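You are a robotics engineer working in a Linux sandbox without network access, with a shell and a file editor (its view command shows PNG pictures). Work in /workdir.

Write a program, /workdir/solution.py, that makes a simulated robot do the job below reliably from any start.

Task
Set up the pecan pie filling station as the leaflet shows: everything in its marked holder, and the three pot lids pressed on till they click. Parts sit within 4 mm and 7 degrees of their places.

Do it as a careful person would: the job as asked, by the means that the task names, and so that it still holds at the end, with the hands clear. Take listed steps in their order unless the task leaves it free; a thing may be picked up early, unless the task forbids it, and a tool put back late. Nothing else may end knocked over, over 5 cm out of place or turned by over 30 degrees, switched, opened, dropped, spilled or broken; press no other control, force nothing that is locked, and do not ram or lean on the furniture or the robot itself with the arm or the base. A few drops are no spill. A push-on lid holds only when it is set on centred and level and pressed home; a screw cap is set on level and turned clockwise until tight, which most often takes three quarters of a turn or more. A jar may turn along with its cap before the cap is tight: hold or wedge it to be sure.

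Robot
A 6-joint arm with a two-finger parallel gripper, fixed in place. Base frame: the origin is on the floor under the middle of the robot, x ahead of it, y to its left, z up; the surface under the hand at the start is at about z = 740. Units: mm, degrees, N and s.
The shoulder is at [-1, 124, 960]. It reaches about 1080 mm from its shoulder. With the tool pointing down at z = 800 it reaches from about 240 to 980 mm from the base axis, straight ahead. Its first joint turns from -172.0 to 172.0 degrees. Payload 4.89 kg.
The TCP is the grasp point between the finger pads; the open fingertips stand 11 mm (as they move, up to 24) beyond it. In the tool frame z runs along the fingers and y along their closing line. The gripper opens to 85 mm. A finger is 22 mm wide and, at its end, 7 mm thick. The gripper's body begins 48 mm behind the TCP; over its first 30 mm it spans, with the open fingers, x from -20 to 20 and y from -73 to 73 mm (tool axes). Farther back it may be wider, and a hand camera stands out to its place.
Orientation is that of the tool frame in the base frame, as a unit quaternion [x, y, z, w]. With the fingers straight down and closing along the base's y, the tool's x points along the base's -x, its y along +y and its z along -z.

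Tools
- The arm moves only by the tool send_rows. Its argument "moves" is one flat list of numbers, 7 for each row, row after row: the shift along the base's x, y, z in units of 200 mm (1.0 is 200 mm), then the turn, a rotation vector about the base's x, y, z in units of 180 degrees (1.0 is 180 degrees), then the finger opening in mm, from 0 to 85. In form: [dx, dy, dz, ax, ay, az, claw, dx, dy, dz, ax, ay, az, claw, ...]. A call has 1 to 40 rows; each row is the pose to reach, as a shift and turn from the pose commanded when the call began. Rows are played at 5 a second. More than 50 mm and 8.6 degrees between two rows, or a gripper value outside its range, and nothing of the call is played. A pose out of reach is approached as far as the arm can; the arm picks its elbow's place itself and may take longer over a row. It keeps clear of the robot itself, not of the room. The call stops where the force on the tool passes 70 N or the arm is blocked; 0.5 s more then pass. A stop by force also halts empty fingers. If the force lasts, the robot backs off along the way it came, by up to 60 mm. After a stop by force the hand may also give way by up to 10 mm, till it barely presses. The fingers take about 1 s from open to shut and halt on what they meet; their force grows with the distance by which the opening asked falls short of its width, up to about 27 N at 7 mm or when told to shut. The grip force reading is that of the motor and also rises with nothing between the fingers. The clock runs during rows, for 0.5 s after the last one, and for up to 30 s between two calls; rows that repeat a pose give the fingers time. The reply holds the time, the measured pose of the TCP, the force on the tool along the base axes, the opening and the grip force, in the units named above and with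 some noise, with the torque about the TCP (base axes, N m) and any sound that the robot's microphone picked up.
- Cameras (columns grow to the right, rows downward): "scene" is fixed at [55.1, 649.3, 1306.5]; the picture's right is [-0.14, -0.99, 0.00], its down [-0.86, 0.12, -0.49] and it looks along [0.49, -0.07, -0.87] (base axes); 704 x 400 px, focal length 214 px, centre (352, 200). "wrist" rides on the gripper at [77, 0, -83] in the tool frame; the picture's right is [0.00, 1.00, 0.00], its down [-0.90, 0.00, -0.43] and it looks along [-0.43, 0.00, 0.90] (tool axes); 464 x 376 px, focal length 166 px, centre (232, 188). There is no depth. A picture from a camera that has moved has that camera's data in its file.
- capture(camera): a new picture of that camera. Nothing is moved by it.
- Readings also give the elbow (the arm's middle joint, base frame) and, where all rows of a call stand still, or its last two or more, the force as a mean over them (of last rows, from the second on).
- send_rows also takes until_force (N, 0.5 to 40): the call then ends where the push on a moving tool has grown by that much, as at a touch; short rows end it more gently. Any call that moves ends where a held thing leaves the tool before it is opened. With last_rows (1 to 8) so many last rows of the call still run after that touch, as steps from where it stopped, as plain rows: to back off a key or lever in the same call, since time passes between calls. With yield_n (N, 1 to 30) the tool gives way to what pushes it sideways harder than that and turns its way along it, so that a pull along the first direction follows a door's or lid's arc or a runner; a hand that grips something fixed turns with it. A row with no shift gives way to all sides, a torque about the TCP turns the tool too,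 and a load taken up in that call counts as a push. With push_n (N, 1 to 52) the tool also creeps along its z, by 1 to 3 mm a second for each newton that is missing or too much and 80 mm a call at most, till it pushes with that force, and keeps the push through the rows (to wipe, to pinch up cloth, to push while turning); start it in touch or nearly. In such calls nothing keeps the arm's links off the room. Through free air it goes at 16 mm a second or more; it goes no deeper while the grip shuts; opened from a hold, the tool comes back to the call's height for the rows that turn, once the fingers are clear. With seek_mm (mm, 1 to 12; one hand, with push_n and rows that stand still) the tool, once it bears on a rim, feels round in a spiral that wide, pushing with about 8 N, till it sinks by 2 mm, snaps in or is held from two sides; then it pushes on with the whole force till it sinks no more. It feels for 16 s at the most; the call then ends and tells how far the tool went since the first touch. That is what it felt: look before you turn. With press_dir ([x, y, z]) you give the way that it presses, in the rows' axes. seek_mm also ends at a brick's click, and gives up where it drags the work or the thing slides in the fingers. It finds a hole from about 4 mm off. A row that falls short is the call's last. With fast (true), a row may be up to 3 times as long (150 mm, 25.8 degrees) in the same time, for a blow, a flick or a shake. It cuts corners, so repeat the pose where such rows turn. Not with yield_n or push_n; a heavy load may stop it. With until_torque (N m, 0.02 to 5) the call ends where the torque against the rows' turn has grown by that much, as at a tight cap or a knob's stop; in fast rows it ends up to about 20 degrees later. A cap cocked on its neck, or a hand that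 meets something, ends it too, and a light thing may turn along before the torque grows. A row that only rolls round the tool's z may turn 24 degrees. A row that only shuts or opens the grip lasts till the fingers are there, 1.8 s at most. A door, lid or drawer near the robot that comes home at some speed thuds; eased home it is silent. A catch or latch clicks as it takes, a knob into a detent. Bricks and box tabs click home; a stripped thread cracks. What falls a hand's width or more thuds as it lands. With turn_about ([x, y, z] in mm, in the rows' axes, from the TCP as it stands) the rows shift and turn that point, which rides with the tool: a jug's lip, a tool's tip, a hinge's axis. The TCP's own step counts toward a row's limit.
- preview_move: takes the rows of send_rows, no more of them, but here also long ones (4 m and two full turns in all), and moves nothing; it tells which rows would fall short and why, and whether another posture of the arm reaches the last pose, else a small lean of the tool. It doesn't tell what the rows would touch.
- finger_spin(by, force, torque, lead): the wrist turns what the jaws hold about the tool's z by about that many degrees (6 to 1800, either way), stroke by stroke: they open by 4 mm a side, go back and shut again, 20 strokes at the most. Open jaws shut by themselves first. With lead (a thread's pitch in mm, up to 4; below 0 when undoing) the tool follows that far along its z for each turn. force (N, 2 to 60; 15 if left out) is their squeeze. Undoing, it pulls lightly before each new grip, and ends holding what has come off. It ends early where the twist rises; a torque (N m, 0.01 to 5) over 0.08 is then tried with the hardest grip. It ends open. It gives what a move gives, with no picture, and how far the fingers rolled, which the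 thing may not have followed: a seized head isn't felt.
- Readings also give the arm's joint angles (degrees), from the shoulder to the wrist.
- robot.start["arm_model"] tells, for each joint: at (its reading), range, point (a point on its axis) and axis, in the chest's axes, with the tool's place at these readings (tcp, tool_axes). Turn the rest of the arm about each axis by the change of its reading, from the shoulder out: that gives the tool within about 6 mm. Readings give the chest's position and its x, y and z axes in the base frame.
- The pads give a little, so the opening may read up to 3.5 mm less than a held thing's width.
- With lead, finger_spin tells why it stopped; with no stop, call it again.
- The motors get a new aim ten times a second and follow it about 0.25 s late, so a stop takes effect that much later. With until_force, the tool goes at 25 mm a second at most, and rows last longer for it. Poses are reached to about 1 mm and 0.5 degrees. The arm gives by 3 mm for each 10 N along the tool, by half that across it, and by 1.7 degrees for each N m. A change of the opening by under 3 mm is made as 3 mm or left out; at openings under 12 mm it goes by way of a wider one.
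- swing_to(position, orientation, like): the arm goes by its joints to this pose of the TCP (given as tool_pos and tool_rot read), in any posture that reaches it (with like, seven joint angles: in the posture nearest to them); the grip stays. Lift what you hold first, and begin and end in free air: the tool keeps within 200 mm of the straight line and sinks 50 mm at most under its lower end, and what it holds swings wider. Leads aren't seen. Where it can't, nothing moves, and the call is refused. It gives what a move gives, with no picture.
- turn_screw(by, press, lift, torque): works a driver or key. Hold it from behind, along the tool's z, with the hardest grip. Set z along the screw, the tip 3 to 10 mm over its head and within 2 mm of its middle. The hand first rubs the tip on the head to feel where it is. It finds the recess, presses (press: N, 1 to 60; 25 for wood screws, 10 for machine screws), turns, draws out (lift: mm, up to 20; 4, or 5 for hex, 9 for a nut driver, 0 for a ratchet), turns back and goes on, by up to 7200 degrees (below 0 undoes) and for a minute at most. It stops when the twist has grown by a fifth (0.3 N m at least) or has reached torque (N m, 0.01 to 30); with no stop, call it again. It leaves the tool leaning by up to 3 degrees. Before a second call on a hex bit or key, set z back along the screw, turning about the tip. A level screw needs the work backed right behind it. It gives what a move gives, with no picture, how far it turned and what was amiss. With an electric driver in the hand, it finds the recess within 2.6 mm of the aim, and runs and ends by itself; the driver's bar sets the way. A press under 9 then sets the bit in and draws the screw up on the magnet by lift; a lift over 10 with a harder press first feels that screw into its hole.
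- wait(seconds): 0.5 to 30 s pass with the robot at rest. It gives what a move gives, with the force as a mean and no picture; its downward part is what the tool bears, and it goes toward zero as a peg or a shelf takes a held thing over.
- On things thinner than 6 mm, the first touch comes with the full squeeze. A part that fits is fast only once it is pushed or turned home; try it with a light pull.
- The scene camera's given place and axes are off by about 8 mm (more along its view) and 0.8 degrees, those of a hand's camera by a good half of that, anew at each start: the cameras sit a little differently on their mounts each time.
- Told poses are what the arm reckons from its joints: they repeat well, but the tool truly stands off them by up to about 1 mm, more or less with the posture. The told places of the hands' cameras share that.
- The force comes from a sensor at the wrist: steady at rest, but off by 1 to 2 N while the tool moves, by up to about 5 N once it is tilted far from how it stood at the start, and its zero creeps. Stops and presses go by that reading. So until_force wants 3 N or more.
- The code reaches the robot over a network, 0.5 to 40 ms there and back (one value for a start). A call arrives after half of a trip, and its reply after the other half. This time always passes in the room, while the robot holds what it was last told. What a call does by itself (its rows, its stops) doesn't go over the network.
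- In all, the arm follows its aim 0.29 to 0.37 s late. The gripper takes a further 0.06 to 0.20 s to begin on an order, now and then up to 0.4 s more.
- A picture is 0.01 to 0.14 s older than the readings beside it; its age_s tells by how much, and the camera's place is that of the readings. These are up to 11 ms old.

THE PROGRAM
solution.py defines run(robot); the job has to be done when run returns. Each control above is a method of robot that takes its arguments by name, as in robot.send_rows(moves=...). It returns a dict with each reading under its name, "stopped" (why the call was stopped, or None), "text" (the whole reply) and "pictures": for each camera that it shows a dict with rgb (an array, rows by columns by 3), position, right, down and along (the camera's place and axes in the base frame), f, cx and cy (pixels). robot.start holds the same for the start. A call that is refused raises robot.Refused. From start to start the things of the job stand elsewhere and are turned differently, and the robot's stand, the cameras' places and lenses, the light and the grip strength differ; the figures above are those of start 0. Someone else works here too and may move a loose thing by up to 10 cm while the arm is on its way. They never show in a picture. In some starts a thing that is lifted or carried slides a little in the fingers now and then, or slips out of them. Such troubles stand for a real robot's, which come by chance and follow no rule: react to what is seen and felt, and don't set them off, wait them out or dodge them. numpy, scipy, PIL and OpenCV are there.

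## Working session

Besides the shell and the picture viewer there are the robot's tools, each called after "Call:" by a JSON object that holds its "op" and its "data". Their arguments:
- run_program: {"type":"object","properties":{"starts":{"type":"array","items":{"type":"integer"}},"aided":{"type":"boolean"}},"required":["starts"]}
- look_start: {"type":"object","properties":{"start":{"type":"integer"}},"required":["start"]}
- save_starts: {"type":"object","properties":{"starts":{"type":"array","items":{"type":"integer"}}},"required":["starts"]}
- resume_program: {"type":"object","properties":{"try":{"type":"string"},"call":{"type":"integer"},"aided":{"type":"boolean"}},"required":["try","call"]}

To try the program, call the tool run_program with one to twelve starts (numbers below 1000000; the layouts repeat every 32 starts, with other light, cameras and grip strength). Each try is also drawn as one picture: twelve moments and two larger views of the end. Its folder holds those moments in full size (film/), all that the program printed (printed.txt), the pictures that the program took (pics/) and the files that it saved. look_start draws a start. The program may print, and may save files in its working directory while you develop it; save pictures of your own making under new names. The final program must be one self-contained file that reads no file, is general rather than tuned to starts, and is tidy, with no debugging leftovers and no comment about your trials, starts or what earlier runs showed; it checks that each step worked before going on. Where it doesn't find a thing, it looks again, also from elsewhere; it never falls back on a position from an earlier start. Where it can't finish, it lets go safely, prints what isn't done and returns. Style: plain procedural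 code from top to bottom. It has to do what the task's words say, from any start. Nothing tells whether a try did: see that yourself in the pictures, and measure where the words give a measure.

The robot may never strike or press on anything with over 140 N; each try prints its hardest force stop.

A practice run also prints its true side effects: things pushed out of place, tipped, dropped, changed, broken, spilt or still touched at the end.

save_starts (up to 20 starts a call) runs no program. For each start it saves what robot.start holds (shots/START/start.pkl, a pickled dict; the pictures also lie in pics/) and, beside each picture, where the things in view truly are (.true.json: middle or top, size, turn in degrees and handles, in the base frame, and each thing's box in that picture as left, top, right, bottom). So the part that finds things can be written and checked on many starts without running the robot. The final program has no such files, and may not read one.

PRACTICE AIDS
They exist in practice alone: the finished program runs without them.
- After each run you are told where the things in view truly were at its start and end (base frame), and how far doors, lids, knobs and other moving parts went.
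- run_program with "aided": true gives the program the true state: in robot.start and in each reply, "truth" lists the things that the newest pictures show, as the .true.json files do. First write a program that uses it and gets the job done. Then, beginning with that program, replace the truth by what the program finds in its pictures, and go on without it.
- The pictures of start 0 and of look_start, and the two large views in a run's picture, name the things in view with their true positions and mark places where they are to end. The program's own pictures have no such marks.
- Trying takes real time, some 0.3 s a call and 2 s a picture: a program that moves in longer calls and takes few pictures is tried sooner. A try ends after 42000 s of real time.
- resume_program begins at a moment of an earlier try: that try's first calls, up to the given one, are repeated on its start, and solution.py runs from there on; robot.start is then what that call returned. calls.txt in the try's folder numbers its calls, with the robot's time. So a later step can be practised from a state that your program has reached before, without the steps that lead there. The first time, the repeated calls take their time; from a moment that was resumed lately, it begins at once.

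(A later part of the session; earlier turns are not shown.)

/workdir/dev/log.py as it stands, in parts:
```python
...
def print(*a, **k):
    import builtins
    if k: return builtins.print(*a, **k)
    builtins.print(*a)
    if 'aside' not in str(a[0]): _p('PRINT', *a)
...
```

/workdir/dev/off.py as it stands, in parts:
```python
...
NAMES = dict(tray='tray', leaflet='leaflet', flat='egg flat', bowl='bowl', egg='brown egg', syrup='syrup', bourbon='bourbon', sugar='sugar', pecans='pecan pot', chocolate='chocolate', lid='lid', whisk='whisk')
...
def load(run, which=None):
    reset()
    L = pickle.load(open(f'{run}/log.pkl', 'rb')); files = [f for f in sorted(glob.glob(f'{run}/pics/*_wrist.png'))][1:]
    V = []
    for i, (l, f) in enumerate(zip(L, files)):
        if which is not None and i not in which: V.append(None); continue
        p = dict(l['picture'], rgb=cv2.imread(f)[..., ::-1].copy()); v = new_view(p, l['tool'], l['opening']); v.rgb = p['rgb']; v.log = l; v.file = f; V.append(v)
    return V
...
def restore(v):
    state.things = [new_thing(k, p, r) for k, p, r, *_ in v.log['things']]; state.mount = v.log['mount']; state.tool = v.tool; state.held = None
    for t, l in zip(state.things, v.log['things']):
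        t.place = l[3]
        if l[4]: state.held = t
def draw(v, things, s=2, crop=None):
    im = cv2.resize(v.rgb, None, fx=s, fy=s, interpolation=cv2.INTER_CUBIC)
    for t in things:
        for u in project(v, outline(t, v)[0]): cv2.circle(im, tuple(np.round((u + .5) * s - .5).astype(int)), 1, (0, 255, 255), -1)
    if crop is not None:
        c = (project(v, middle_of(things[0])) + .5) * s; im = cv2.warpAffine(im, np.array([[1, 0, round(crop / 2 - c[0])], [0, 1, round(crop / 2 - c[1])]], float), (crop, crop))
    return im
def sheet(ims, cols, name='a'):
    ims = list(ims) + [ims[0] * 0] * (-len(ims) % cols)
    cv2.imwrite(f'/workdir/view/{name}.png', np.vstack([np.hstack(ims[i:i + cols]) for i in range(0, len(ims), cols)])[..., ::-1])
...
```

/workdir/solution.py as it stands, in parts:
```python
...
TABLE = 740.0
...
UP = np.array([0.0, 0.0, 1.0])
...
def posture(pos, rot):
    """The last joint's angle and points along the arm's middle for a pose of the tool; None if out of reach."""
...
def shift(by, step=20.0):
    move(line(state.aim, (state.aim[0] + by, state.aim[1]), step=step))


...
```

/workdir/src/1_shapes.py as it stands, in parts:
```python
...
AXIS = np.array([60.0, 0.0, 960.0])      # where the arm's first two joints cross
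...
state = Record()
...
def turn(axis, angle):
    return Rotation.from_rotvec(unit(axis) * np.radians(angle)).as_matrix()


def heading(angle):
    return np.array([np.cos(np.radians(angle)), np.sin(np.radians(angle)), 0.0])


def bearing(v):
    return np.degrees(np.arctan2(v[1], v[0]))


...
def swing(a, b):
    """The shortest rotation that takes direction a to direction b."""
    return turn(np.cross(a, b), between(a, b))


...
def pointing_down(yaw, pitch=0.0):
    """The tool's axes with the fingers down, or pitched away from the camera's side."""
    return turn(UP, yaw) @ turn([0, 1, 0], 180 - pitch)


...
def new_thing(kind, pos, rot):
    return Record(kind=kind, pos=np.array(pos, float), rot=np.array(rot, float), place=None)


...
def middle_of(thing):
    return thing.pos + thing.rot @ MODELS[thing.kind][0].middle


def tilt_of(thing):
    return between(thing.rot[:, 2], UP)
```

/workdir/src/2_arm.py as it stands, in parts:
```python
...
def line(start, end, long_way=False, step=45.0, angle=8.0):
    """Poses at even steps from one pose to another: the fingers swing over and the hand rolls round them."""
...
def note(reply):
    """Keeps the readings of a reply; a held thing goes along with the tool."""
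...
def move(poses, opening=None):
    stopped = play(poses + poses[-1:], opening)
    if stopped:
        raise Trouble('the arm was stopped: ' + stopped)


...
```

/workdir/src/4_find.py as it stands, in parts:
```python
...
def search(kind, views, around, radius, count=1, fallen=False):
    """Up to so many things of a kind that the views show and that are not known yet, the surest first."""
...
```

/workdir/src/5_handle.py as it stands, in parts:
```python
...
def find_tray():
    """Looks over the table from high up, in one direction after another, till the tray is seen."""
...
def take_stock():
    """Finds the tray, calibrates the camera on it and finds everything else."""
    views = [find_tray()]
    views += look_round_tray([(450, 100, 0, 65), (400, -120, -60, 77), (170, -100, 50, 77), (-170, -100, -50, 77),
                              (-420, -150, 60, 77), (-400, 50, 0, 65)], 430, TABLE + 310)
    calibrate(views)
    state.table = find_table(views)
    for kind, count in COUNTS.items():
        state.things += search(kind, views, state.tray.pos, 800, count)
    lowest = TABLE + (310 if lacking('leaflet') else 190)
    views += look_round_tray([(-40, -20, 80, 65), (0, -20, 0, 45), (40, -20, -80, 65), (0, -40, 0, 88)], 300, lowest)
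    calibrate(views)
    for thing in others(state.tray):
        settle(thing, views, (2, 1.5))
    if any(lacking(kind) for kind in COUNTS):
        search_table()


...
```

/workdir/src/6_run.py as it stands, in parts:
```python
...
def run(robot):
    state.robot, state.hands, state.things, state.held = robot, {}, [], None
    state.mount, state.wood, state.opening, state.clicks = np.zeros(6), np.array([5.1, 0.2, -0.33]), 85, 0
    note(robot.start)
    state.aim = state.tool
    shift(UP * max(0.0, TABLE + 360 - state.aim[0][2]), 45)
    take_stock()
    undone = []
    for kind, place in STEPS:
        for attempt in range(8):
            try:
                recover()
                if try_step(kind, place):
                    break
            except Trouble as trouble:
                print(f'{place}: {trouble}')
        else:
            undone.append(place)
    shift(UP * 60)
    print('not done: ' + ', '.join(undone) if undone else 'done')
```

```bash
cd /workdir && cat > dev/slides.py <<'E'
exec(open('/workdir/dev/off.py').read())
for run in sys.argv[1:]:
    L=pickle.load(open(run+'/log.pkl','rb')); out=[]; n=0
    for i,l in enumerate(L):
        h=[t for t in l['things'] if t[4]]
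        if h and not [t for t in L[i-1]['things'] if t[4]]:
            t=new_thing(*h[0][:3]); m=t.pos+113.5*t.rot[:,2] if t.kind=='whisk' else middle_of(t); n+=1
            c=[x for x in l['truth'] if NAMES[t.kind] in x['name']]
            x=min(c,key=lambda x:np.linalg.norm(m-x['centre'])); d=x['centre']-m
            if np.linalg.norm(d)>3 or abs(x['tilt']-tilt_of(t))>3.5: out.append(f"v{i} {t.kind} {(d@l['tool'][1]).round(0)} tilt {tilt_of(t):.0f}/{x['tilt']}")
    print(run,n,'; '.join(out))
E
python3 dev/slides.py runs/012_start5 runs/014_*
cat > /tmp/w.py <<'E'
exec(open('/workdir/dev/off.py').read())
ims=[]
for run,idx in (('runs/014_start24',[106,107]),('runs/014_start4',[61]),('runs/014_start9',[106,153]),('runs/014_start6',[17])):
    V=load(run,idx)
    for i in idx:
        v=V[i]; restore(v)
        ims.append(cv2.resize(draw(v,[t for t in state.things if t.kind!='leaflet'],2),None,fx=.6,fy=.6,interpolation=cv2.INTER_AREA))
        if 'start9' in run or 'start6' in run: print(run,i,[(t.kind,middle_of(t).round().tolist(),round(tilt_of(t))) for t in state.things if t.kind in('egg','flat')], state.held and state.held.kind, v.tool[0])
sheet(ims,3)
E
python3 /tmp/w.py; grep still_there runs/014_start9/trace.txt | sed -n 21,23p
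```

```text
runs/012_start5 22 v92 whisk [-4.  1.  0.] tilt 0/4; v97 whisk [ 8. -0.  4.] tilt 0/0; v104 whisk [-4.  0. -0.] tilt 0/4; v108 whisk [-5.  0. -0.] tilt 0/3
runs/014_start0 2 v12 bowl [1. 3. 3.] tilt 0/4
runs/014_start1 25 
runs/014_start15 10 
runs/014_start19 42 v12 bowl [-1.  3.  2.] tilt 0/4; v197 whisk [-2. -0.  2.] tilt 0/2
runs/014_start24 20 v12 bowl [-0.  2.  3.] tilt 0/4; v57 egg [ 0.  0. -0.] tilt 0/4; v69 egg [-0.  0.  0.] tilt 0/4; v75 egg [-1.  0.  0.] tilt 0/4; v81 egg [-0.  0. -0.] tilt 0/4; v93 egg [-1. -0. -0.] tilt 0/5; v119 sugar [-12.  -0. -20.] tilt 0/179
runs/014_start4 16 v20 bowl [ 1. -2.  3.] tilt 0/4; v57 sugar [-1. -0.  4.] tilt 0/1; v82 chocolate [ 1. -0. -4.] tilt 0/0
runs/014_start6 2 v12 bowl [0. 3. 3.] tilt 0/4
runs/014_start9 14 v12 bowl [-0.  2.  3.] tilt 0/4; v58 egg [1. 0. 1.] tilt 98/93
runs/014_start9 106 [('flat', [-4.0, 562.0, 742.0], 0), ('egg', [423.0, 276.0, 780.0], 1), ('egg', [371.0, 336.0, 780.0], 7), ('egg', [-3.0, 563.0, 771.0], 4)] None [221.9 422.9 999.5]
runs/014_start9 153 [('flat', [-4.0, 562.0, 742.0], 0), ('egg', [423.0, 276.0, 780.0], 1), ('egg', [371.0, 336.0, 780.0], 7), ('egg', [-8.0, 559.0, 776.0], 97)] None [ 574.9  274.3 1145.5]
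runs/014_start6 17 [('flat', [-21.0, 687.0, 742.0], 0), ('egg', [-11.0, 557.0, 760.0], 105), ('egg', [-11.0, 557.0, 760.0], 104), ('egg', [-37.0, 633.0, 759.0], 96)] None [ -7.8 658.1 814.6]
 976.1 c522 v149 still_there egg False [0.0, 0.0, 0.0] [true-me [ 8.4 -8.2 11.1] tilt 2] 
 994.8 c531 v153 still_there syrup True [0.9, 33.74, 0.19] [true-me [-0.3  0.8 -0.5] tilt 0] 
1017.3 c545 v157 still_there syrup True [0.95, 17.46, 0.18] [true-me [-1.4  1.1 -0.5] tilt 0] 
```

View /workdir/view/a.png

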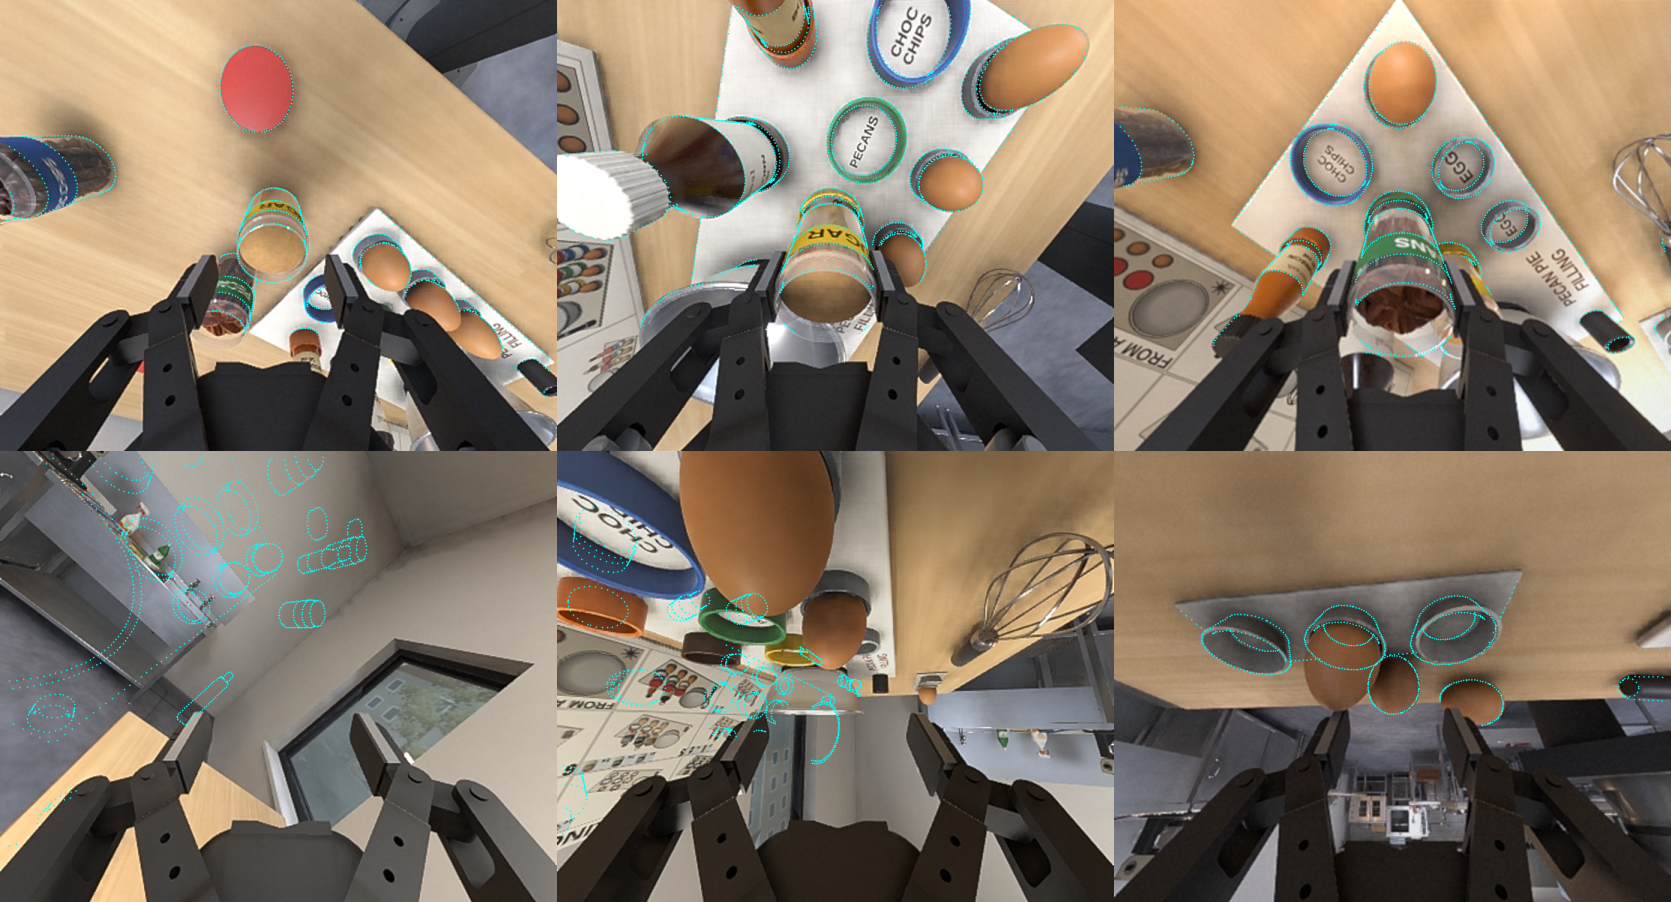

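```bash
cd /workdir && ls runs/014_start9/pics/*_wrist.png | wc -l; python3 -c "
import pickle; L=pickle.load(open('runs/014_start9/log.pkl','rb')); print(len(L)); print([(i,L[i]['call'],L[i]['tool'][0].round().tolist()) for i in range(103,108)])"; ls runs/014_start9/pics/*_wrist.png | sed -n '100,112p' | xargs -n1 basename | tr '\n' ' '
cat > dev/res.py <<'E'
"""res.py run view_index step_index [extra.py] -> solution.py that resumes with the state as logged at that view"""
import sys, pickle, base64, glob
run, i, step = sys.argv[1], int(sys.argv[2]), int(sys.argv[3])
L = pickle.load(open(run + '/log.pkl', 'rb')); l = L[i]; nxt = L[min(i + 1, len(L) - 1)]
things = nxt['things'] if not any(t[4] for t in nxt['things']) and not any(t[4] for t in l['things']) else l['things']
blob = base64.b64encode(pickle.dumps(dict(things=[(k, p.tolist(), r.tolist(), pl, h) for k, p, r, pl, h in things], mount=l['mount'].tolist(), table=l['table'].tolist(), opening=l['opening']))).decode()
src = ''.join(open(f).read() for f in sorted(glob.glob('/workdir/src/*.py'))) + open('/workdir/dev/log.py').read()
src += f'''
import base64 as _b
_S = _pk.loads(_b.b64decode("{blob}"))
STEPS = STEPS[{step}:]
def take_stock():
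    state.mount, state.table = np.array(_S['mount']), np.array(_S['table'])
    state.opening = _S['opening']
    for k, p, r, pl, h in _S['things']:
        t = new_thing(k, p, r); t.place = pl; state.things.append(t)
        if k == 'tray': state.tray = t
        if h:
            state.held, state.width, state.opening = t, _S['opening'], (37.5 if k == 'egg' else 0)
            state.in_hand = (t.pos - state.tool[0]) @ state.tool[1], state.tool[1].T @ t.rot
'''
for f in sys.argv[4:]: src += open(f).read()
open('/workdir/solution.py', 'w').write(src); print('resume call', l['call'] - 1)
E
python3 - <<'E'
def sub(f, a, b):
    s=open(f).read(); assert s.count(a)==1, (f,a); open(f,'w').write(s.replace(a,b))
sub('src/6_run.py',"    shift(UP * max(0.0, TABLE + 360 - state.aim[0][2]), 45)\n","")
sub('src/5_handle.py',"    views = [find_tray()]\n","    shift(UP * max(0.0, TABLE + 360 - state.aim[0][2]), 45)\n    views = [find_tray()]\n")
E
cat > /tmp/x.py <<'E'
STEPS = STEPS[:1]
_play = play
def play(poses, opening=None, **k):
    pos, rot = state.aim
    rows = [[*(p - pos) / 200, *Rotation.from_matrix(r @ rot.T).as_rotvec() / np.pi, 85] for p, r in poses[:40]]
    q = state.robot.preview_move(moves=[float(v) for row in rows for v in row])
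    r = _play(poses, opening, **k)
    if np.linalg.norm(state.tool[0] - state.aim[0]) > 5:
        print('PREVIEW', {k: v for k, v in q.items()}); print(state.reply['text'], [round(posture(*p)[0]) for p in poses], [p[0].round().tolist() for p in poses[::6]]); raise SystemExit
    state.q = q
    print(q['text'][:200], state.reply['joint angles'], posture(*state.aim)[0])
    return r
E
python3 dev/res.py runs/014_start9 105 3 /tmp/x.py
python3 - <<'E'
import json,glob
for s in range(32):
    T=json.load(open(f'/workdir/shots/{s}/pics/000_scene.true.json'))['things']
    e=[(t['centre'][2],t['tilt']) for t in T if 'brown egg' in t['name'] and (t['centre'][2]>761 or not 85<t['tilt']<110)]
    if e: print(s,e,end='; ')
E
```

```text
387
386
[(103, 418, [224.0, 412.0, 1007.0]), (104, 420, [233.0, 414.0, 1006.0]), (105, 422, [235.0, 421.0, 1006.0]), (106, 424, [222.0, 423.0, 1000.0]), (107, 427, [233.0, 346.0, 1114.0])]
1164_wrist.png 1166_wrist.png 1168_wrist.png 116_wrist.png 1171_wrist.png 1173_wrist.png 1175_wrist.png 1177_wrist.png 1179_wrist.png 1181_wrist.png 1183_wrist.png 1185_wrist.png 1187_wrist.png resume call 421
0 [(761.0, 82)]; 1 [(762.0, 78), (762.0, 74)]; 2 [(760.0, 115)]; 6 [(772.0, 2)]; 8 [(765.0, 51), (762.0, 81)]; 9 [(772.0, 2)]; 24 [(772.0, 0)]; 27 [(772.0, 2)]; 
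```

```bash
cd /workdir && sed -i "s#files = \[f for f in sorted(glob.glob(f'{run}/pics/\*_wrist.png'))\]\[1:\]#files = sorted(glob.glob(f'{run}/pics/*_wrist.png'), key=lambda f: int(f.split('/')[-1].split('_')[0])); files = files[-len(L):]#" dev/off.py && python3 -c "
import pickle; L=pickle.load(open('runs/014_start9/log.pkl','rb')); print([(i,L[i]['call'],L[i]['tag'][:14],L[i]['tool'][0].round().tolist()) for i in range(97,104)])"; python3 dev/res.py runs/014_start9 101 3 /tmp/x.py
```

```text
[(97, 390, 'set_down<try_s', [370.0, 334.0, 818.0]), (98, 408, 'look<look_clos', [361.0, 337.0, 846.0]), (99, 410, 'look<look_clos', [360.0, 334.0, 846.0]), (100, 412, 'look<look_clos', [374.0, 325.0, 846.0]), (101, 414, 'look<look_clos', [374.0, 325.0, 846.0]), (102, 416, 'look<look_clos', [218.0, 421.0, 1006.0]), (103, 418, 'look<look_clos', [224.0, 412.0, 1007.0])]
resume call 413
```

Call:
{"op": "resume_program", "data": {"try": "014_start9", "call": 413, "aided": true}}

```text
start 9: the program ran to its end; ended at 759 s after 2 calls; force stops 0; side effects: none; picture: runs/015_start9/film.png
truly, at the start (base frame, mm): filling station tray middle [361.0, 459.0, 763.0], turned -46.0 degrees; small mixing bowl middle [45.0, 748.0, 778.0], turned -165.0 degrees; brown egg middle [78.0, 376.0, 759.0], turned -15.0 degrees; brown egg middle [-3.0, 563.0, 772.0], turned 135.0 degrees; brown egg middle [-143.0, 714.0, 759.0], turned -159.0 degrees; sugar pot middle [521.0, 50.0, 782.0], turned -130.0 degrees; pecan pot middle [349.0, 175.0, 782.0], turned -82.0 degrees; chocolate chip pot middle [585.0, 246.0, 782.0], turned 175.0 degrees; corn syrup bottle middle [709.0, 329.0, 807.0], turned -25.0 degrees; bourbon bottle middle [466.0, 149.0, 796.0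], turned -83.0 degrees; short whisk middle [218.0, 313.0, 759.0], turned -45.0 degrees; pot lid middle [623.0, -41.0, 747.0], turned -161.0 degrees; pot lid middle [563.0, 124.0, 747.0], turned 40.0 degrees; pot lid middle [762.0, 93.0, 747.0], turned 15.0 degrees; leaflet middle [549.0, 648.0, 873.0], turned -48.0 degrees
truly, at the end (base frame, mm): filling station tray middle [361.0, 459.0, 763.0], turned -46.0 degrees; small mixing bowl middle [303.0, 553.0, 789.0], turned -165.0 degrees; brown egg middle [425.0, 279.0, 779.0], turned -5.0 degrees; brown egg middle [-3.0, 563.0, 772.0], turned 135.0 degrees; brown egg middle [370.0, 337.0, 779.0], turned 78.0 degrees; sugar pot middle [521.0, 50.0, 782.0], turned -130.0 degrees; pecan pot middle [349.0, 175.0, 782.0], turned -82.0 degrees; chocolate chip pot middle [585.0, 246.0, 782.0], turned 175.0 degrees; corn syrup bottle middle [709.0, 329.0, 807.0], turned -25.0 degrees; bourbon bottle middle [466.0, 149.0, 796.0], turned -83.0 degrees; short whisk middle [218.0, 313.0, 759.0], turned -45.0 degrees; pot lid middle [623.0, -41.0, 747.0], turned -161.0 degrees; pot lid middle [563.0, 124.0, 747.0], turned 40.0 degrees; pot lid middle [762.0, 93.0, 747.0], turned 15.0 degrees; egg flat middle [-4.0, 562.0, 749.0], turned -45.0 degrees; leaflet middle [549.0, 648.0, 873.0], turned -48.0 degrees
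'yaw': 135.0, 'tilt': 2, 'foot_top_z': [743.0, 802.0]}, {'name': 'brown egg', 'centre': [370.0, 337.0, 779.0], 'size': [43.0, 43.0, 57.0], 'yaw': 78.0, 'tilt': 7, 'foot_top_z': [748.0, 811.0]}, {'name': 'sugar pot', 'centre': [521.0, 50.0, 782.0], 'size': [54.0, 54.0, 84.0], 'yaw': -130.0, 'tilt': 0, 'foot_top_z': [740.0, 824.0]}, {'name': 'pecan pot', 'centre': [349.0, 175.0, 782.0], 'size': [54.0, 54.0, 84.0], 'yaw': -82.0, 'tilt': 0, 'foot_top_z': [740.0, 824.0]}, {'name': 'chocolate chip pot', 'centre': [585.0, 246.0, 782.0], 'size': [54.0, 54.0, 84.0], 'yaw': 175.0, 'tilt': 0, 'foot_top_z': [740.0, 824.0]}, {'name': 'corn syrup bottle', 'centre': [709.0, 329.0, 807.0], 'size': [48.0, 48.0, 135.0], 'yaw': -25.0, 'tilt': 0, 'foot_top_z': [740.0, 875.0]}, {'name': 'bourbon bottle', 'centre': [466.0, 149.0, 796.0], 'size': [34.0, 34.0, 112.0], 'yaw': -83.0, 'tilt': 0, 'foot_top_z': [740.0, 852.0]}, {'name': 'short whisk', 'centre': [218.0, 313.0, 759.0], 'size': [52.0, 52.0, 227.0], 'yaw': -45.0, 'tilt': 86, 'foot_top_z': [725.0, 794.0]}, {'name': 'pot lid', 'centre': [623.0, -41.0, 747.0], 'size': [59.0, 59.0, 14.0], 'yaw': -161.0, 'tilt': 0, 'foot_top_z': [740.0, 754.0]}, {'name': 'pot lid', 'centre': [563.0, 124.0, 747.0], 'size': [59.0, 59.0, 14.0], 'yaw': 40.0, 'tilt': 0, 'foot_top_z': [740.0, 754.0]}, {'name': 'pot lid', 'centre': [762.0, 93.0, 747.0], 'size': [59.0, 59.0, 14.0], 'yaw': 15.0, 'tilt': 0, 'foot_top_z': [740.0, 754.0]}, {'name': 'leaflet', 'centre': [549.0, 648.0, 873.0], 'size': [420.0, 193.0, 265.0], 'yaw': -48.0, 'tilt': 0, 'foot_top_z': [740.0, 1005.0]}], 'pictures': {}}
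time: 759.3
tool_pos: [218.5, 420.5, 1006.2]
tool_rot: [-0.559, 0.766, 0.211, 0.239]
wrist_force: [-1.5, -0.1, -0.5]
ft_torque: [0.1, -0.15, -0.09]
opening: 85.2
grip_force: 0.0
joint angles: [39.5, -19.3, 0.0, 142.3, 153.9, 68.2, -26.6]
elbow: [-53.0, -84.0, 1361.0]
out of reach, approached as far as the arm can: row 15 (row 15: the arm would meet the robot's body; short by 9.0 mm and 2.0 degrees)
joints allow a turn about the tool's z of: [200.0, -140.0]
chest position: [0.0, 0.1, 959.9]
chest axes: [[1.0, 0.0001, 0.0], [-0.0001, 1.0, 0.0], [0.0, 0.0, 1.0]] [-126, -126, -126, -126, -118, -110, -101, -92, -82, -72, -61, -51, -41, -31, -22, -13, -5, 4, 11, 19, 27, 35, 43, 51, 59, 67, 76, 84, 92, 101, 101, 101, 101, 101, 101] [[374.0, 325.0, 886.0], [330.0, 352.0, 1006.0], [240.0, 407.0, 1006.0], [151.0, 461.0, 1006.0], [62.0, 516.0, 1006.0], [-12.0, 561.0, 964.0]]
```

```bash
cd /workdir && head -c 900 runs/015_start9/printed.txt; echo; cat > /tmp/w.py <<'E'
exec(open('/workdir/dev/off.py').read())
V=load('runs/014_start4',[]); L=pickle.load(open('runs/014_start4/log.pkl','rb'))
os.system("grep -n -B3 -m1 'no place' runs/014_start4/trace.txt | cut -c1-150; grep -B6 -A3 'no clear way' runs/014_start4/trace.txt | cut -c1-170; grep -B12 -m1 'does not go' runs/014_start19/trace.txt | cut -c1-170")
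E
python3 /tmp/w.py
```

```text
PREVIEW {'stopped': None, 'text': "would fall short: row 15, 16, 17, 18, 19, 20, 21, 22, 23, 24, 25, 26, 27, 28, 29, 30, 31 (row 15: the arm would meet the robot's body; short by 9.0 mm and 2.0 degrees; another posture of the arm reaches the last pose)", 'would fall short': "row 15, 16, 17, 18, 19, 20, 21, 22, 23, 24, 25, 26, 27, 28, 29, 30, 31 (row 15: the arm would meet the robot's body; short by 9.0 mm and 2.0 degrees; another posture of the arm reaches the last pose)", 'truth': [{'name': 'filling station tray', 'centre': [361.0, 459.0, 763.0], 'size': [420.0, 236.0, 46.0], 'yaw': -46.0, 'tilt': 0, 'foot_top_z': [740.0, 786.0]}, {'name': 'small mixing bowl', 'centre': [303.0, 553.0, 789.0], 'size': [169.0, 169.0, 76.0], 'yaw': -165.0, 'tilt': 0, 'foot_top_z': [751.0, 827.0]}, {'name': 'brown egg', 'centre': [425.0, 279.0, 779.0], 'size': [43.0, 43.0, 57.0], 'yaw': -5.0, 'tilt': 6, 'fo
46- 289.6 c139 v45 look_closely egg [0.91, 326.18, 0.26] [556.2 250.7 779.3] tilt 5.6 az 166 [true-me [-1.2  0.3 -0.3] tilt 7] 
47- 289.6 c139 v45 sits_well egg 3 True off [-2.   0.6 -0.7] 
48- 289.6 c139 v45 try_step egg 3 True ----------------- 
49: 289.6 c139 PRINT egg 2: there is no place to look from
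 339.6 c165 v51 creep True foot z 750.9 xy [648.7 383. ] F [-0.2, 0.1, 0.6] 
 352.1 c171 v53 look_closely bourbon [0.75, 269.23, 0.36] [648.6 383.3 806.7] tilt 0.2 az 6 [true-me [-0.6 -0.3  0.3] tilt 0] 
 352.1 c171 v53 sits_well bourbon True off [-0.5  0.  -0.7] 
 352.1 c171 v53 try_step bourbon True ----------------- 
 355.1 c173 v54 still_there sugar True [0.8, 117.65, 0.27] [true-me [-1.1 -0.   0. ] tilt 0] 
 363.5 c177 v54 pick_up sugar True score 49 beta 15 tilt 15 open 69 width 53.6 grip 26.3 
 363.5 c177 PRINT sugar: there is no clear way for the arm
 365.0 c179 v55 in hand 0.56 foot [ 0.1  0.1 -0.9] turn [-0.1 -0.2  0. ] width 53.6 tilt 0.2 [true-me [ 0.5  0.6 -0.8] tilt 0]
 365.0 c179 v55 seen_seat [0. 0. 0.] [0.25, 126.8, 0.5] 
 367.6 c181 v55 creep True foot z 741.0 xy [906.  177.9] F [-1.1, -0.1, -0.1] 
 807.1 c417 v106 still_there egg True [1.0, 96.68, 0.12] [true-me [-0.2  0.9  1. ] tilt 98] 
 815.1 c421 v106 pick_up egg True score 52 beta 80 tilt 18 open 58 width 41.6 grip 18.0 
 820.9 c423 v107 in hand 0.63 foot [-2.5  0.   7.8] turn [ 0.2 -9.9  0.1] width 41.6 tilt 88.3 [true-me [-0.7  1.6  3.8] tilt 98]
 822.5 c425 v108 in hand 0.76 foot [-0.2 -0.  -0.2] turn [0.1 0.  0.1] width 41.6 tilt 97.7 [true-me [-0.8  1.3  4.3] tilt 108]
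 822.5 c425 v108 seen_seat [0. 0. 0.] [0.76, 75.61, 0.37] 
 825.2 c427 v108 creep False foot z 760.3 xy [135.9 836.4] F [-0.6, -1.8, 3.1] 
 826.7 c429 v109 in hand 0.79 foot [ 0.1 -0.   0.2] turn [0.1 0.  0.1] width 41.6 tilt 97.6 [true-me [-0.6  1.2  4.2] tilt 107]
 826.7 c429 v109 seen_seat [0. 0. 0.] [0.79, 76.97, 0.36] 
 829.5 c431 v109 creep False foot z 760.3 xy [136.  836.3] F [-0.9, -2.4, 2.8] 
 831.0 c433 v110 in hand 0.78 foot [ 0.1 -0.  -0.3] turn [0.1 0.  0.1] width 41.6 tilt 97.8 [true-me [-0.4  1.3  3.7] tilt 107]
 831.0 c433 v110 seen_seat [0. 0. 0.] [0.78, 76.64, 0.35] 
 833.7 c435 v110 creep False foot z 760.4 xy [135.9 836.3] F [-0.6, -2.1, 2.9] 
 835.2 c436 PRINT egg 1: it does not go into its place
```

```bash
cd /workdir && cat src/1_shapes.py src/2_arm.py > solution.py && cat >> solution.py <<'E'
import pickle, re
def run(robot):
    state.robot, state.held, state.opening, state.clicks = robot, None, 85, 0
    note(robot.start); state.aim = state.tool
    rng = np.random.default_rng(1); out = []
    for b0 in (80, 30, -30):
        move(line(state.aim, (np.r_[AXIS[:2], 1080] + 560 * heading(b0), pointing_down(b0))))
        for k in range(130):
            b = b0 + rng.uniform(-25, 25); far = k % 5 == 0
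            goal = np.r_[AXIS[:2], rng.uniform(760, 1150)] + (rng.uniform(900, 1150) if far else rng.uniform(150, 480)) * heading(b)
            rot = swing(-UP, turn(heading(b + 90 + rng.normal(0, 60)), -rng.uniform(0, 70)) @ -UP) @ pointing_down(b + rng.uniform(-150, 150))
            poses = line(state.aim, (goal, rot), step=16, angle=7)[:40]
            pos, r0 = state.aim
            rows = [[*(p - pos) / 200, *Rotation.from_matrix(r @ r0.T).as_rotvec() / np.pi, 85] for p, r in poses]
            try: q = robot.preview_move(moves=[float(v) for row in rows for v in row])
            except robot.Refused as e: continue
            out.append((poses, q['text'], q.get('would fall short')))
    pickle.dump(out, open('prev.pkl', 'wb'))
    print([o[1] for o in out if not o[2]][:1])
E
```

```text
(no output)
```

Call:
{"op": "run_program", "data": {"starts": [9], "aided": true}}

```text
start 9: the program ran to its end; ended at 25 s after 393 calls; force stops 0; side effects: none; picture: runs/016_start9/film.png
truly, at the start (base frame, mm): filling station tray middle [361.0, 459.0, 763.0], turned -46.0 degrees; small mixing bowl middle [45.0, 748.0, 778.0], turned -165.0 degrees; brown egg middle [78.0, 376.0, 759.0], turned -15.0 degrees; brown egg middle [-3.0, 563.0, 772.0], turned 135.0 degrees; brown egg middle [-143.0, 714.0, 759.0], turned -159.0 degrees; sugar pot middle [521.0, 50.0, 782.0], turned -130.0 degrees; pecan pot middle [349.0, 175.0, 782.0], turned -82.0 degrees; chocolate chip pot middle [585.0, 246.0, 782.0], turned 175.0 degrees; corn syrup bottle middle [709.0, 329.0, 807.0], turned -25.0 degrees; bourbon bottle middle [466.0, 149.0, 796.0], turned -83.0 degrees; short whisk middle [218.0, 313.0, 759.0], turned -45.0 degrees;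 pot lid middle [623.0, -41.0, 747.0], turned -161.0 degrees; pot lid middle [563.0, 124.0, 747.0], turned 40.0 degrees; pot lid middle [762.0, 93.0, 747.0], turned 15.0 degrees; leaflet middle [549.0, 648.0, 873.0], turned -48.0 degrees
truly, at the end (base frame, mm): filling station tray middle [361.0, 459.0, 763.0], turned -46.0 degrees; sugar pot middle [521.0, 50.0, 782.0], turned -130.0 degrees; chocolate chip pot middle [585.0, 246.0, 782.0], turned 175.0 degrees; corn syrup bottle middle [709.0, 329.0, 807.0], turned -25.0 degrees; bourbon bottle middle [466.0, 149.0, 796.0], turned -83.0 degrees; pot lid middle [623.0, -41.0, 747.0], turned -161.0 degrees; pot lid middle [563.0, 124.0, 747.0], turned 40.0 degrees; pot lid middle [762.0, 93.0, 747.0], turned 15.0 degrees
['every row is in reach']
```

```bash
cd /workdir && cat > /tmp/w.py <<'E'
exec(open('/workdir/dev/off.py').read())
import re, collections
D=pickle.load(open(glob.glob('runs/016_*')[0]+'/prev.pkl','rb'))
def feats(pos,rot):
    tool = rot[:, 2]; wrist = pos - 242 * tool - AXIS
    out = heading(bearing(wrist) - np.degrees(np.arcsin(min(1,133.3 / np.hypot(*wrist[:2])))))
    side = np.array([-out[1], out[0], 0]); droop = np.arctan2(-tool @ out, -tool[2]); link = np.cos(droop) * out - np.sin(droop) * UP
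    kn = wrist - 99.7 * link; x, z = kn @ out, kn[2]
    return np.hypot(*wrist[:2]), x, z, np.hypot(x,z), np.degrees(droop), tool@side, np.hypot(*(pos-AXIS)[:2])
C=collections.defaultdict(list); good=[]
for poses,text,short in D:
    n=len(poses)
    if short:
        m=re.search(r'\(row (\d+): ([^;]*);',short); n=int(m[1])-1
        C[m[2]].append((posture(*poses[n]) is not None, feats(*poses[n])))
    good+=[(posture(*p) is not None, feats(*p)) for p in poses[:n]]
for k,v in C.items():
    print(k,len(v),'model says ok:',sum(a for a,_ in v))
    F=np.array([f for a,f in v if a])
    if len(F): print(np.round(F[np.argsort(-F[:,3])][:14],1))
print('good',len(good),'model rejects',sum(not a for a,_ in good), 'max reach ok', max(f[3] for _,f in good))
import matplotlib; matplotlib.use('Agg'); import matplotlib.pyplot as plt
fig,ax=plt.subplots(1,2,figsize=(12,5)); G=np.array([f for _,f in good]); G=G[G[:,3]<480]
for a,(i,j) in zip(ax,((1,2),(3,4))):
    a.plot(G[:,i],G[:,j],'.',c='lightgray',ms=2)
    for k,v in C.items():
        F=np.array([f for _,f in v]); F=F[F[:,3]<480]; a.plot(F[:,i],F[:,j],'x',label=k[:30])
ax[0].legend(); plt.tight_layout(); plt.savefig('view/a.png',dpi=80)
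E
python3 /tmp/w.py
```

```text
joint 3 at its end (1 is at the shoulder) 56 model says ok: 0
the arm would meet the robot's body 131 model says ok: 62
[[385.4 262.  424.7 499.   -2.1  -0.  389.7]
 [392.8 269.8 391.1 475.1  -1.9   0.1 410.1]
 [390.  266.9 391.2 473.5  -1.7   0.  398. ]
 [386.7 263.3 389.9 470.5  -0.4   0.  390.2]
 [386.8 263.6 387.8 468.9  -3.3   0.  403.4]
 [377.8 261.  372.5 454.8  21.9   0.  300.1]
 [385.4 262.7 354.4 441.1  -7.3   0.1 418.5]
 [382.1 259.5 354.1 439.   -8.5   0.1 425.9]
 [387.1 263.8 349.9 438.2  -2.9   0.1 404.1]
 [374.9 250.8 349.5 430.1   1.    0.2 389.8]
 [379.9 257.1 344.2 429.6  -8.1   0.1 420.1]
 [383.5 261.7 339.6 428.7 -10.9   0.1 434.7]
 [384.8 262.2 337.3 427.3  -8.    0.1 428.9]
 [380.1 256.3 340.7 426.3   1.    0.5 440.2]]
the arm can't take that pose from this posture 8 model says ok: 0
joint 6 at its end (1 is at the shoulder) 11 model says ok: 0
good 8044 model rejects 740 max reach ok 821.2311103047462Traceback (most recent call last):
  File "/tmp/w.py", line 22, in <module>
    import matplotlib; matplotlib.use('Agg'); import matplotlib.pyplot as plt
    ^^^^^^^^^^^^^^^^^
ModuleNotFoundError: No module named 'matplotlib'
```

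```bash
cd /workdir && sed -i '/^import matplotlib/,$d' /tmp/w.py && sed -i 's/    if len(F): print.*//' /tmp/w.py && cat >> /tmp/w.py <<'E'
def elbow(x,z):
    bend=np.arccos(np.clip((x*x+z*z-425**2-392.2**2)/(2*425*392.2),-1,1)); lift=np.arctan2(x,z)-np.arctan2(392.2*np.sin(bend),425+392.2*np.cos(bend)); return np.degrees(lift),np.degrees(bend)
G=np.array([f for _,f in good]); 
im=np.full((700,1400,3),255,np.uint8)
cols=[(0,0,255),(0,160,0),(255,0,0),(200,0,200)]
for F,c,r in [(G,(190,190,190),1)]+[(np.array([f for _,f in v]),cols[i],3) for i,(k,v) in enumerate(C.items())]:
    for f in F:
        cv2.circle(im,(int(f[1]*.8),int(600-f[2]*.8)),r,c,-1)
        l,b=elbow(f[1],f[2]); cv2.circle(im,(int(900+l*5),int(690-b*4)),r,c,-1)
cv2.imwrite('view/a.png',im)
B=np.array([elbow(f[1],f[2]) for _,f in C["the arm would meet the robot's body"]]); print(np.percentile(B[:,0],[0,10,50,90,100]), np.percentile([elbow(f[1],f[2])[0] for f in G],[0,1,5]))
print([np.round(f).tolist() for _,f in C["the arm can't take that pose from this posture"]][:4])
E
python3 /tmp/w.py | tail -2; python3 - <<'E'
import pickle
print(pickle.load(open('/workdir/shots/9/start.pkl','rb'))['arm_model'])
E
```

```text
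[-79.98 -48.7  -17.91 -11.67  58.53] [-85.02 -51.13 -30.87]
[[125.0, -75.0, 191.0, 205.0, -41.0, 0.0, 226.0], [127.0, -99.0, 363.0, 376.0, 8.0, 1.0, 291.0], [119.0, -62.0, 187.0, 197.0, -52.0, 0.0, 242.0], [120.0, -88.0, 343.0, 354.0, 27.0, 0.0, 257.0]]
{'at': [27.15, 3.59, 0.0, 109.74, 113.4, 89.97, 27.09], 'range': [[-170.0, 170.0], [-95.0, 112.0], [0.0, 0.0], [2.0, 164.0], [-66.0, 273.0], [-170.0, 170.0], [-175.0, 175.0]], 'point': [[60.0, 0.0, 0.0], [-3.0, 122.8, 0.0], [-3.0, 122.8, 0.0], [80.5, 18.4, 424.2], [400.8, 182.6, 269.0], [342.8, 295.6, 269.0], [431.9, 341.3, 169.1]], 'axis': [[0.0, 0.0, 1.0], [-0.4563, 0.8898, 0.0], [0.0, 0.0, 0.0], [-0.4563, 0.8898, 0.0], [0.4563, -0.8898, 0.0], [-0.8898, -0.4563, -0.0013], [0.0009, 0.001, -1.0]], 'slides': [False, False, False, False, False, False, False], 'tcp': [432.0, 341.5, 27.0], 'tool_axes': [[-1.0, -0.001, -0.0009], [-0.001, 1.0, 0.001], [0.0009, 0.001, -1.0]]}
```

View /workdir/view/a.png

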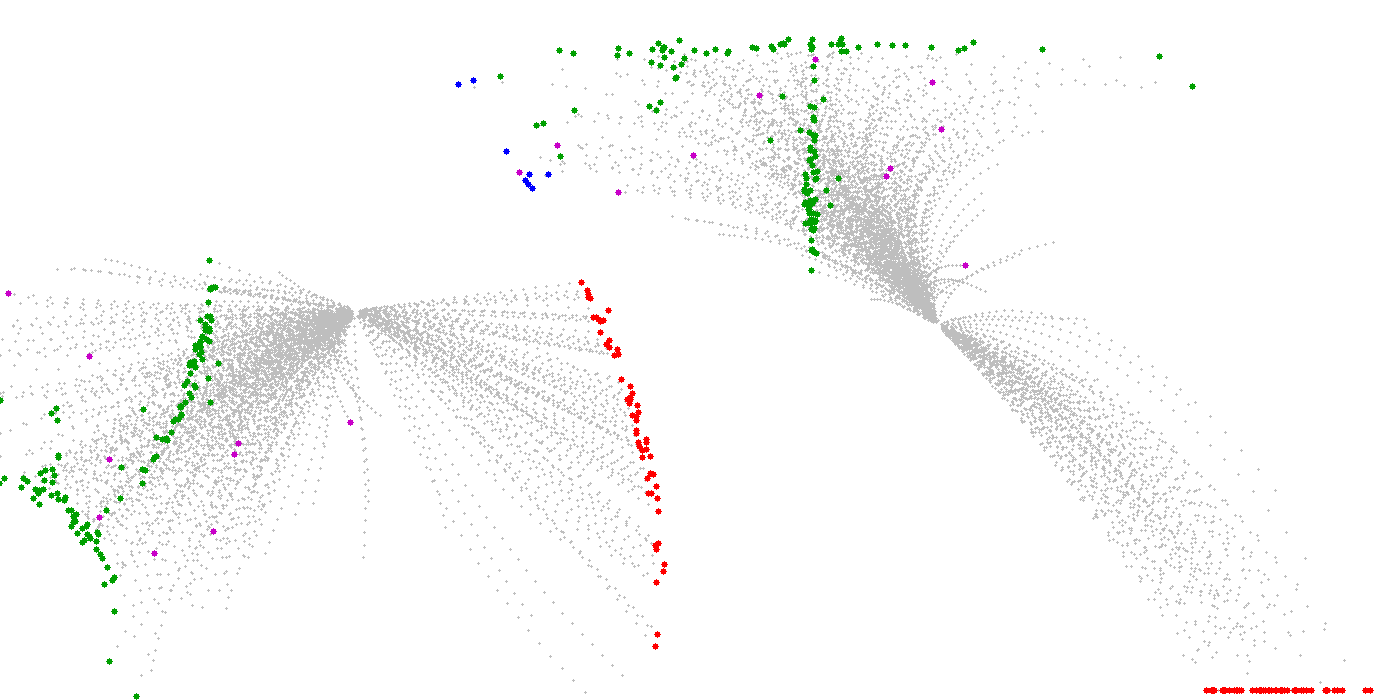

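```bash
cd /workdir && cat >> /tmp/w.py <<'E'
def pan(pos,rot):
    w=pos-242*rot[:,2]-AXIS; return bearing(w)-np.degrees(np.arcsin(min(1,133.3/np.hypot(*w[:2]))))
bad=[];ok=[]
for poses,text,short in D:
    n=len(poses)
    if short:
        m=re.search(r'\(row (\d+): ([^;]*);',short); n=int(m[1])-1
        f=feats(*poses[n]); l,b=elbow(f[1],f[2])
        if 'body' in m[2] and b<153: bad.append((pan(*poses[n]),l,b))
    ok+=[(pan(*p),elbow(*feats(*p)[1:3])[0]) for p in poses[:n]]
bad=np.array(bad); ok=np.array(ok)
for a in range(-90,110,10):
    b=bad[(bad[:,0]>=a)&(bad[:,0]<a+10)]; o=ok[(ok[:,0]>=a)&(ok[:,0]<a+10)]
    print(a, 'bad',len(b), b[:,1].max().round() if len(b) else '', 'ok min', o[:,1].min().round() if len(o) else '')
E
python3 /tmp/w.py | tail -20 | paste - - 
```

```text
-90 bad 0  ok min -64.0	-80 bad 1 -68.0 ok min -58.0
-70 bad 1 -50.0 ok min -63.0	-60 bad 0  ok min -56.0
-50 bad 2 -65.0 ok min -72.0	-40 bad 0  ok min -67.0
-30 bad 0  ok min -85.0	-20 bad 1 -49.0 ok min -79.0
-10 bad 1 -24.0 ok min -69.0	0 bad 0  ok min -59.0
10 bad 0  ok min -43.0	20 bad 0  ok min -33.0
30 bad 1 -26.0 ok min -24.0	40 bad 8 -17.0 ok min -18.0
50 bad 26 -17.0 ok min -16.0	60 bad 22 -17.0 ok min -17.0
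70 bad 8 59.0 ok min -16.0	80 bad 2 -12.0 ok min -12.0
90 bad 0  ok min -6.0	100 bad 0  ok min -2.0
```

```bash
cd /workdir && cat > dev/slides2.py <<'E'
exec(open('/workdir/dev/off.py').read())
for run in sys.argv[1:]:
    L=pickle.load(open(run+'/log.pkl','rb')); out=[]
    def err(l,t):
        m=t.pos+113.5*t.rot[:,2] if t.kind=='whisk' else middle_of(t)
        c=[x for x in l['truth'] if NAMES[t.kind] in x['name']]
        return min(c,key=lambda x:np.linalg.norm(m-x['centre']))['centre']-m
    for i,l in enumerate(L):
        h=[k for k,t in enumerate(l['things']) if t[4]]
        if h and not [t for t in L[i-1]['things'] if t[4]]:
            t=new_thing(*l['things'][h[0]][:3]); t0=new_thing(*L[i-1]['things'][h[0]][:3])
            if t.kind!='bowl': out.append(f"{t.kind[:2]}{(err(l,t)-err(L[i-1],t0))[2]:+.0f}")
    print(run[5:],' '.join(out).replace('+0','').replace('-0',''))
E
python3 dev/slides2.py runs/012_start5 runs/014_*
```

```text
012_start5 eg eg eg+1 eg+1 eg eg+2 eg+1 eg sy bo su pe ch li+1 li li wh+2 wh wh-1 wh wh
014_start0 eg+1
014_start1 eg eg+1 eg eg eg+1 eg eg+1 eg eg+1 eg eg eg+1 eg-1 eg eg+1 sy+1 bo su+1 pe ch li li li wh+1
014_start15 eg+1 eg eg eg eg eg eg eg eg+1
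014_start19 eg+1 eg+1 eg eg eg eg eg eg eg+1 eg+1 eg+2 eg eg eg eg eg eg+1 eg sy bo su pe ch li li li li li li li li li li li li li li li li li wh+3
014_start24 eg+1 eg eg+1 eg eg eg+1 eg+1 eg eg eg eg eg sy+1 bo su su+24 ch-1 li+1 wh+1
014_start4 eg eg eg sy bo su su-3 pe pe ch ch li li li wh
014_start6 eg+2
014_start9 eg eg+1 eg eg eg eg eg+1 eg eg eg eg eg eg
```

```bash
cd /workdir && grep -B5 -A9 -m1 "left the tool" runs/014_start19/trace.txt | cut -c1-210; grep -c snap runs/014_start19/trace.txt; grep "left the tool" runs/014_start19/trace.txt | grep '!!' | cut -c90-200 | head -4
```

```text
1228.8 c626 v158 pick_up lid True score 55 beta 0 tilt 0 open 73 width 57.7 grip 32.5 
1233.5 c628 v159 in hand 0.92 foot [-0.6 -0.   1.6] turn [0.  0.2 0. ] width 57.7 tilt 0.4 [true-me [0.2 0.4 1.5] tilt 0]
1233.5 c628 v159 seen_seat [ 0.1 -0.1 -0. ] [0.75, 549.48, 0.36] 
1236.8 c630 v159 creep True foot z 826.6 xy [466.1 469.5] F [0.3, 0.7, 0.9] 
1252.6 c639 !! None ['heard: snap'] [466.1 469.8 864. ] [-3.3, -1.6, 26.6] 22.4
1254.2 c640 !! stopped in row 6: the held thing left the tool; the commanded pose is now the measured one [] [465.6 469.6 877. ] [-0.8, 0.7, 0.1] 24.5
1254.2 c640 PRINT sugar lid: the arm was stopped: stopped in row 6: the held thing left the tool; the commanded pose is now the measured one
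1256.3 c642 v160 still_there lid True [0.96, 103.82, 0.38] [true-me [1.  0.4 0.4] tilt 0] 
1263.5 c646 v160 pick_up lid True score 56 beta 0 tilt 0 open 73 width 57.7 grip 32.3 
1264.7 c648 v161 in hand 0.90 foot [-0.6  0.   0.7] turn [-0.   0.9  0. ] width 57.7 tilt 0.9 [true-me [0.5 0.4 1.5] tilt 0]
1264.7 c648 v161 seen_seat [ 0.2  0.1 -0. ] [0.74, 541.9, 0.37] 
1268.0 c650 v161 creep True foot z 826.4 xy [466.4 470.5] F [-0.8, 0.6, -1.3] 
1292.8 c664 !! stopped in row 7: the held thing left the tool; the commanded pose is now the measured one [] [466.1 470.4 875.2] [-0.8, 1.0, 0.4] 23.4
1292.8 c664 PRINT sugar lid: the arm was stopped: stopped in row 7: the held thing left the tool; the commanded pose is now the measured one
1295.0 c666 v162 still_there lid True [0.92, 103.73, 0.39] [true-me [0.6 0.9 0.6] tilt 0] 
3
the measured one [] [465.6 469.6 877. ] [-0.8, 0.7, 0.1] 24.5
the measured one [] [466.1 470.4 875.2] [-0.8, 1.0, 0.4] 23.4
the measured one [] [466.4 470.5 875.4] [-0.6, 1.2, -0.1] 24.8
the measured one [] [465.9 470.3 875.3] [-1.0, 0.7, 0.2] 23.4
```

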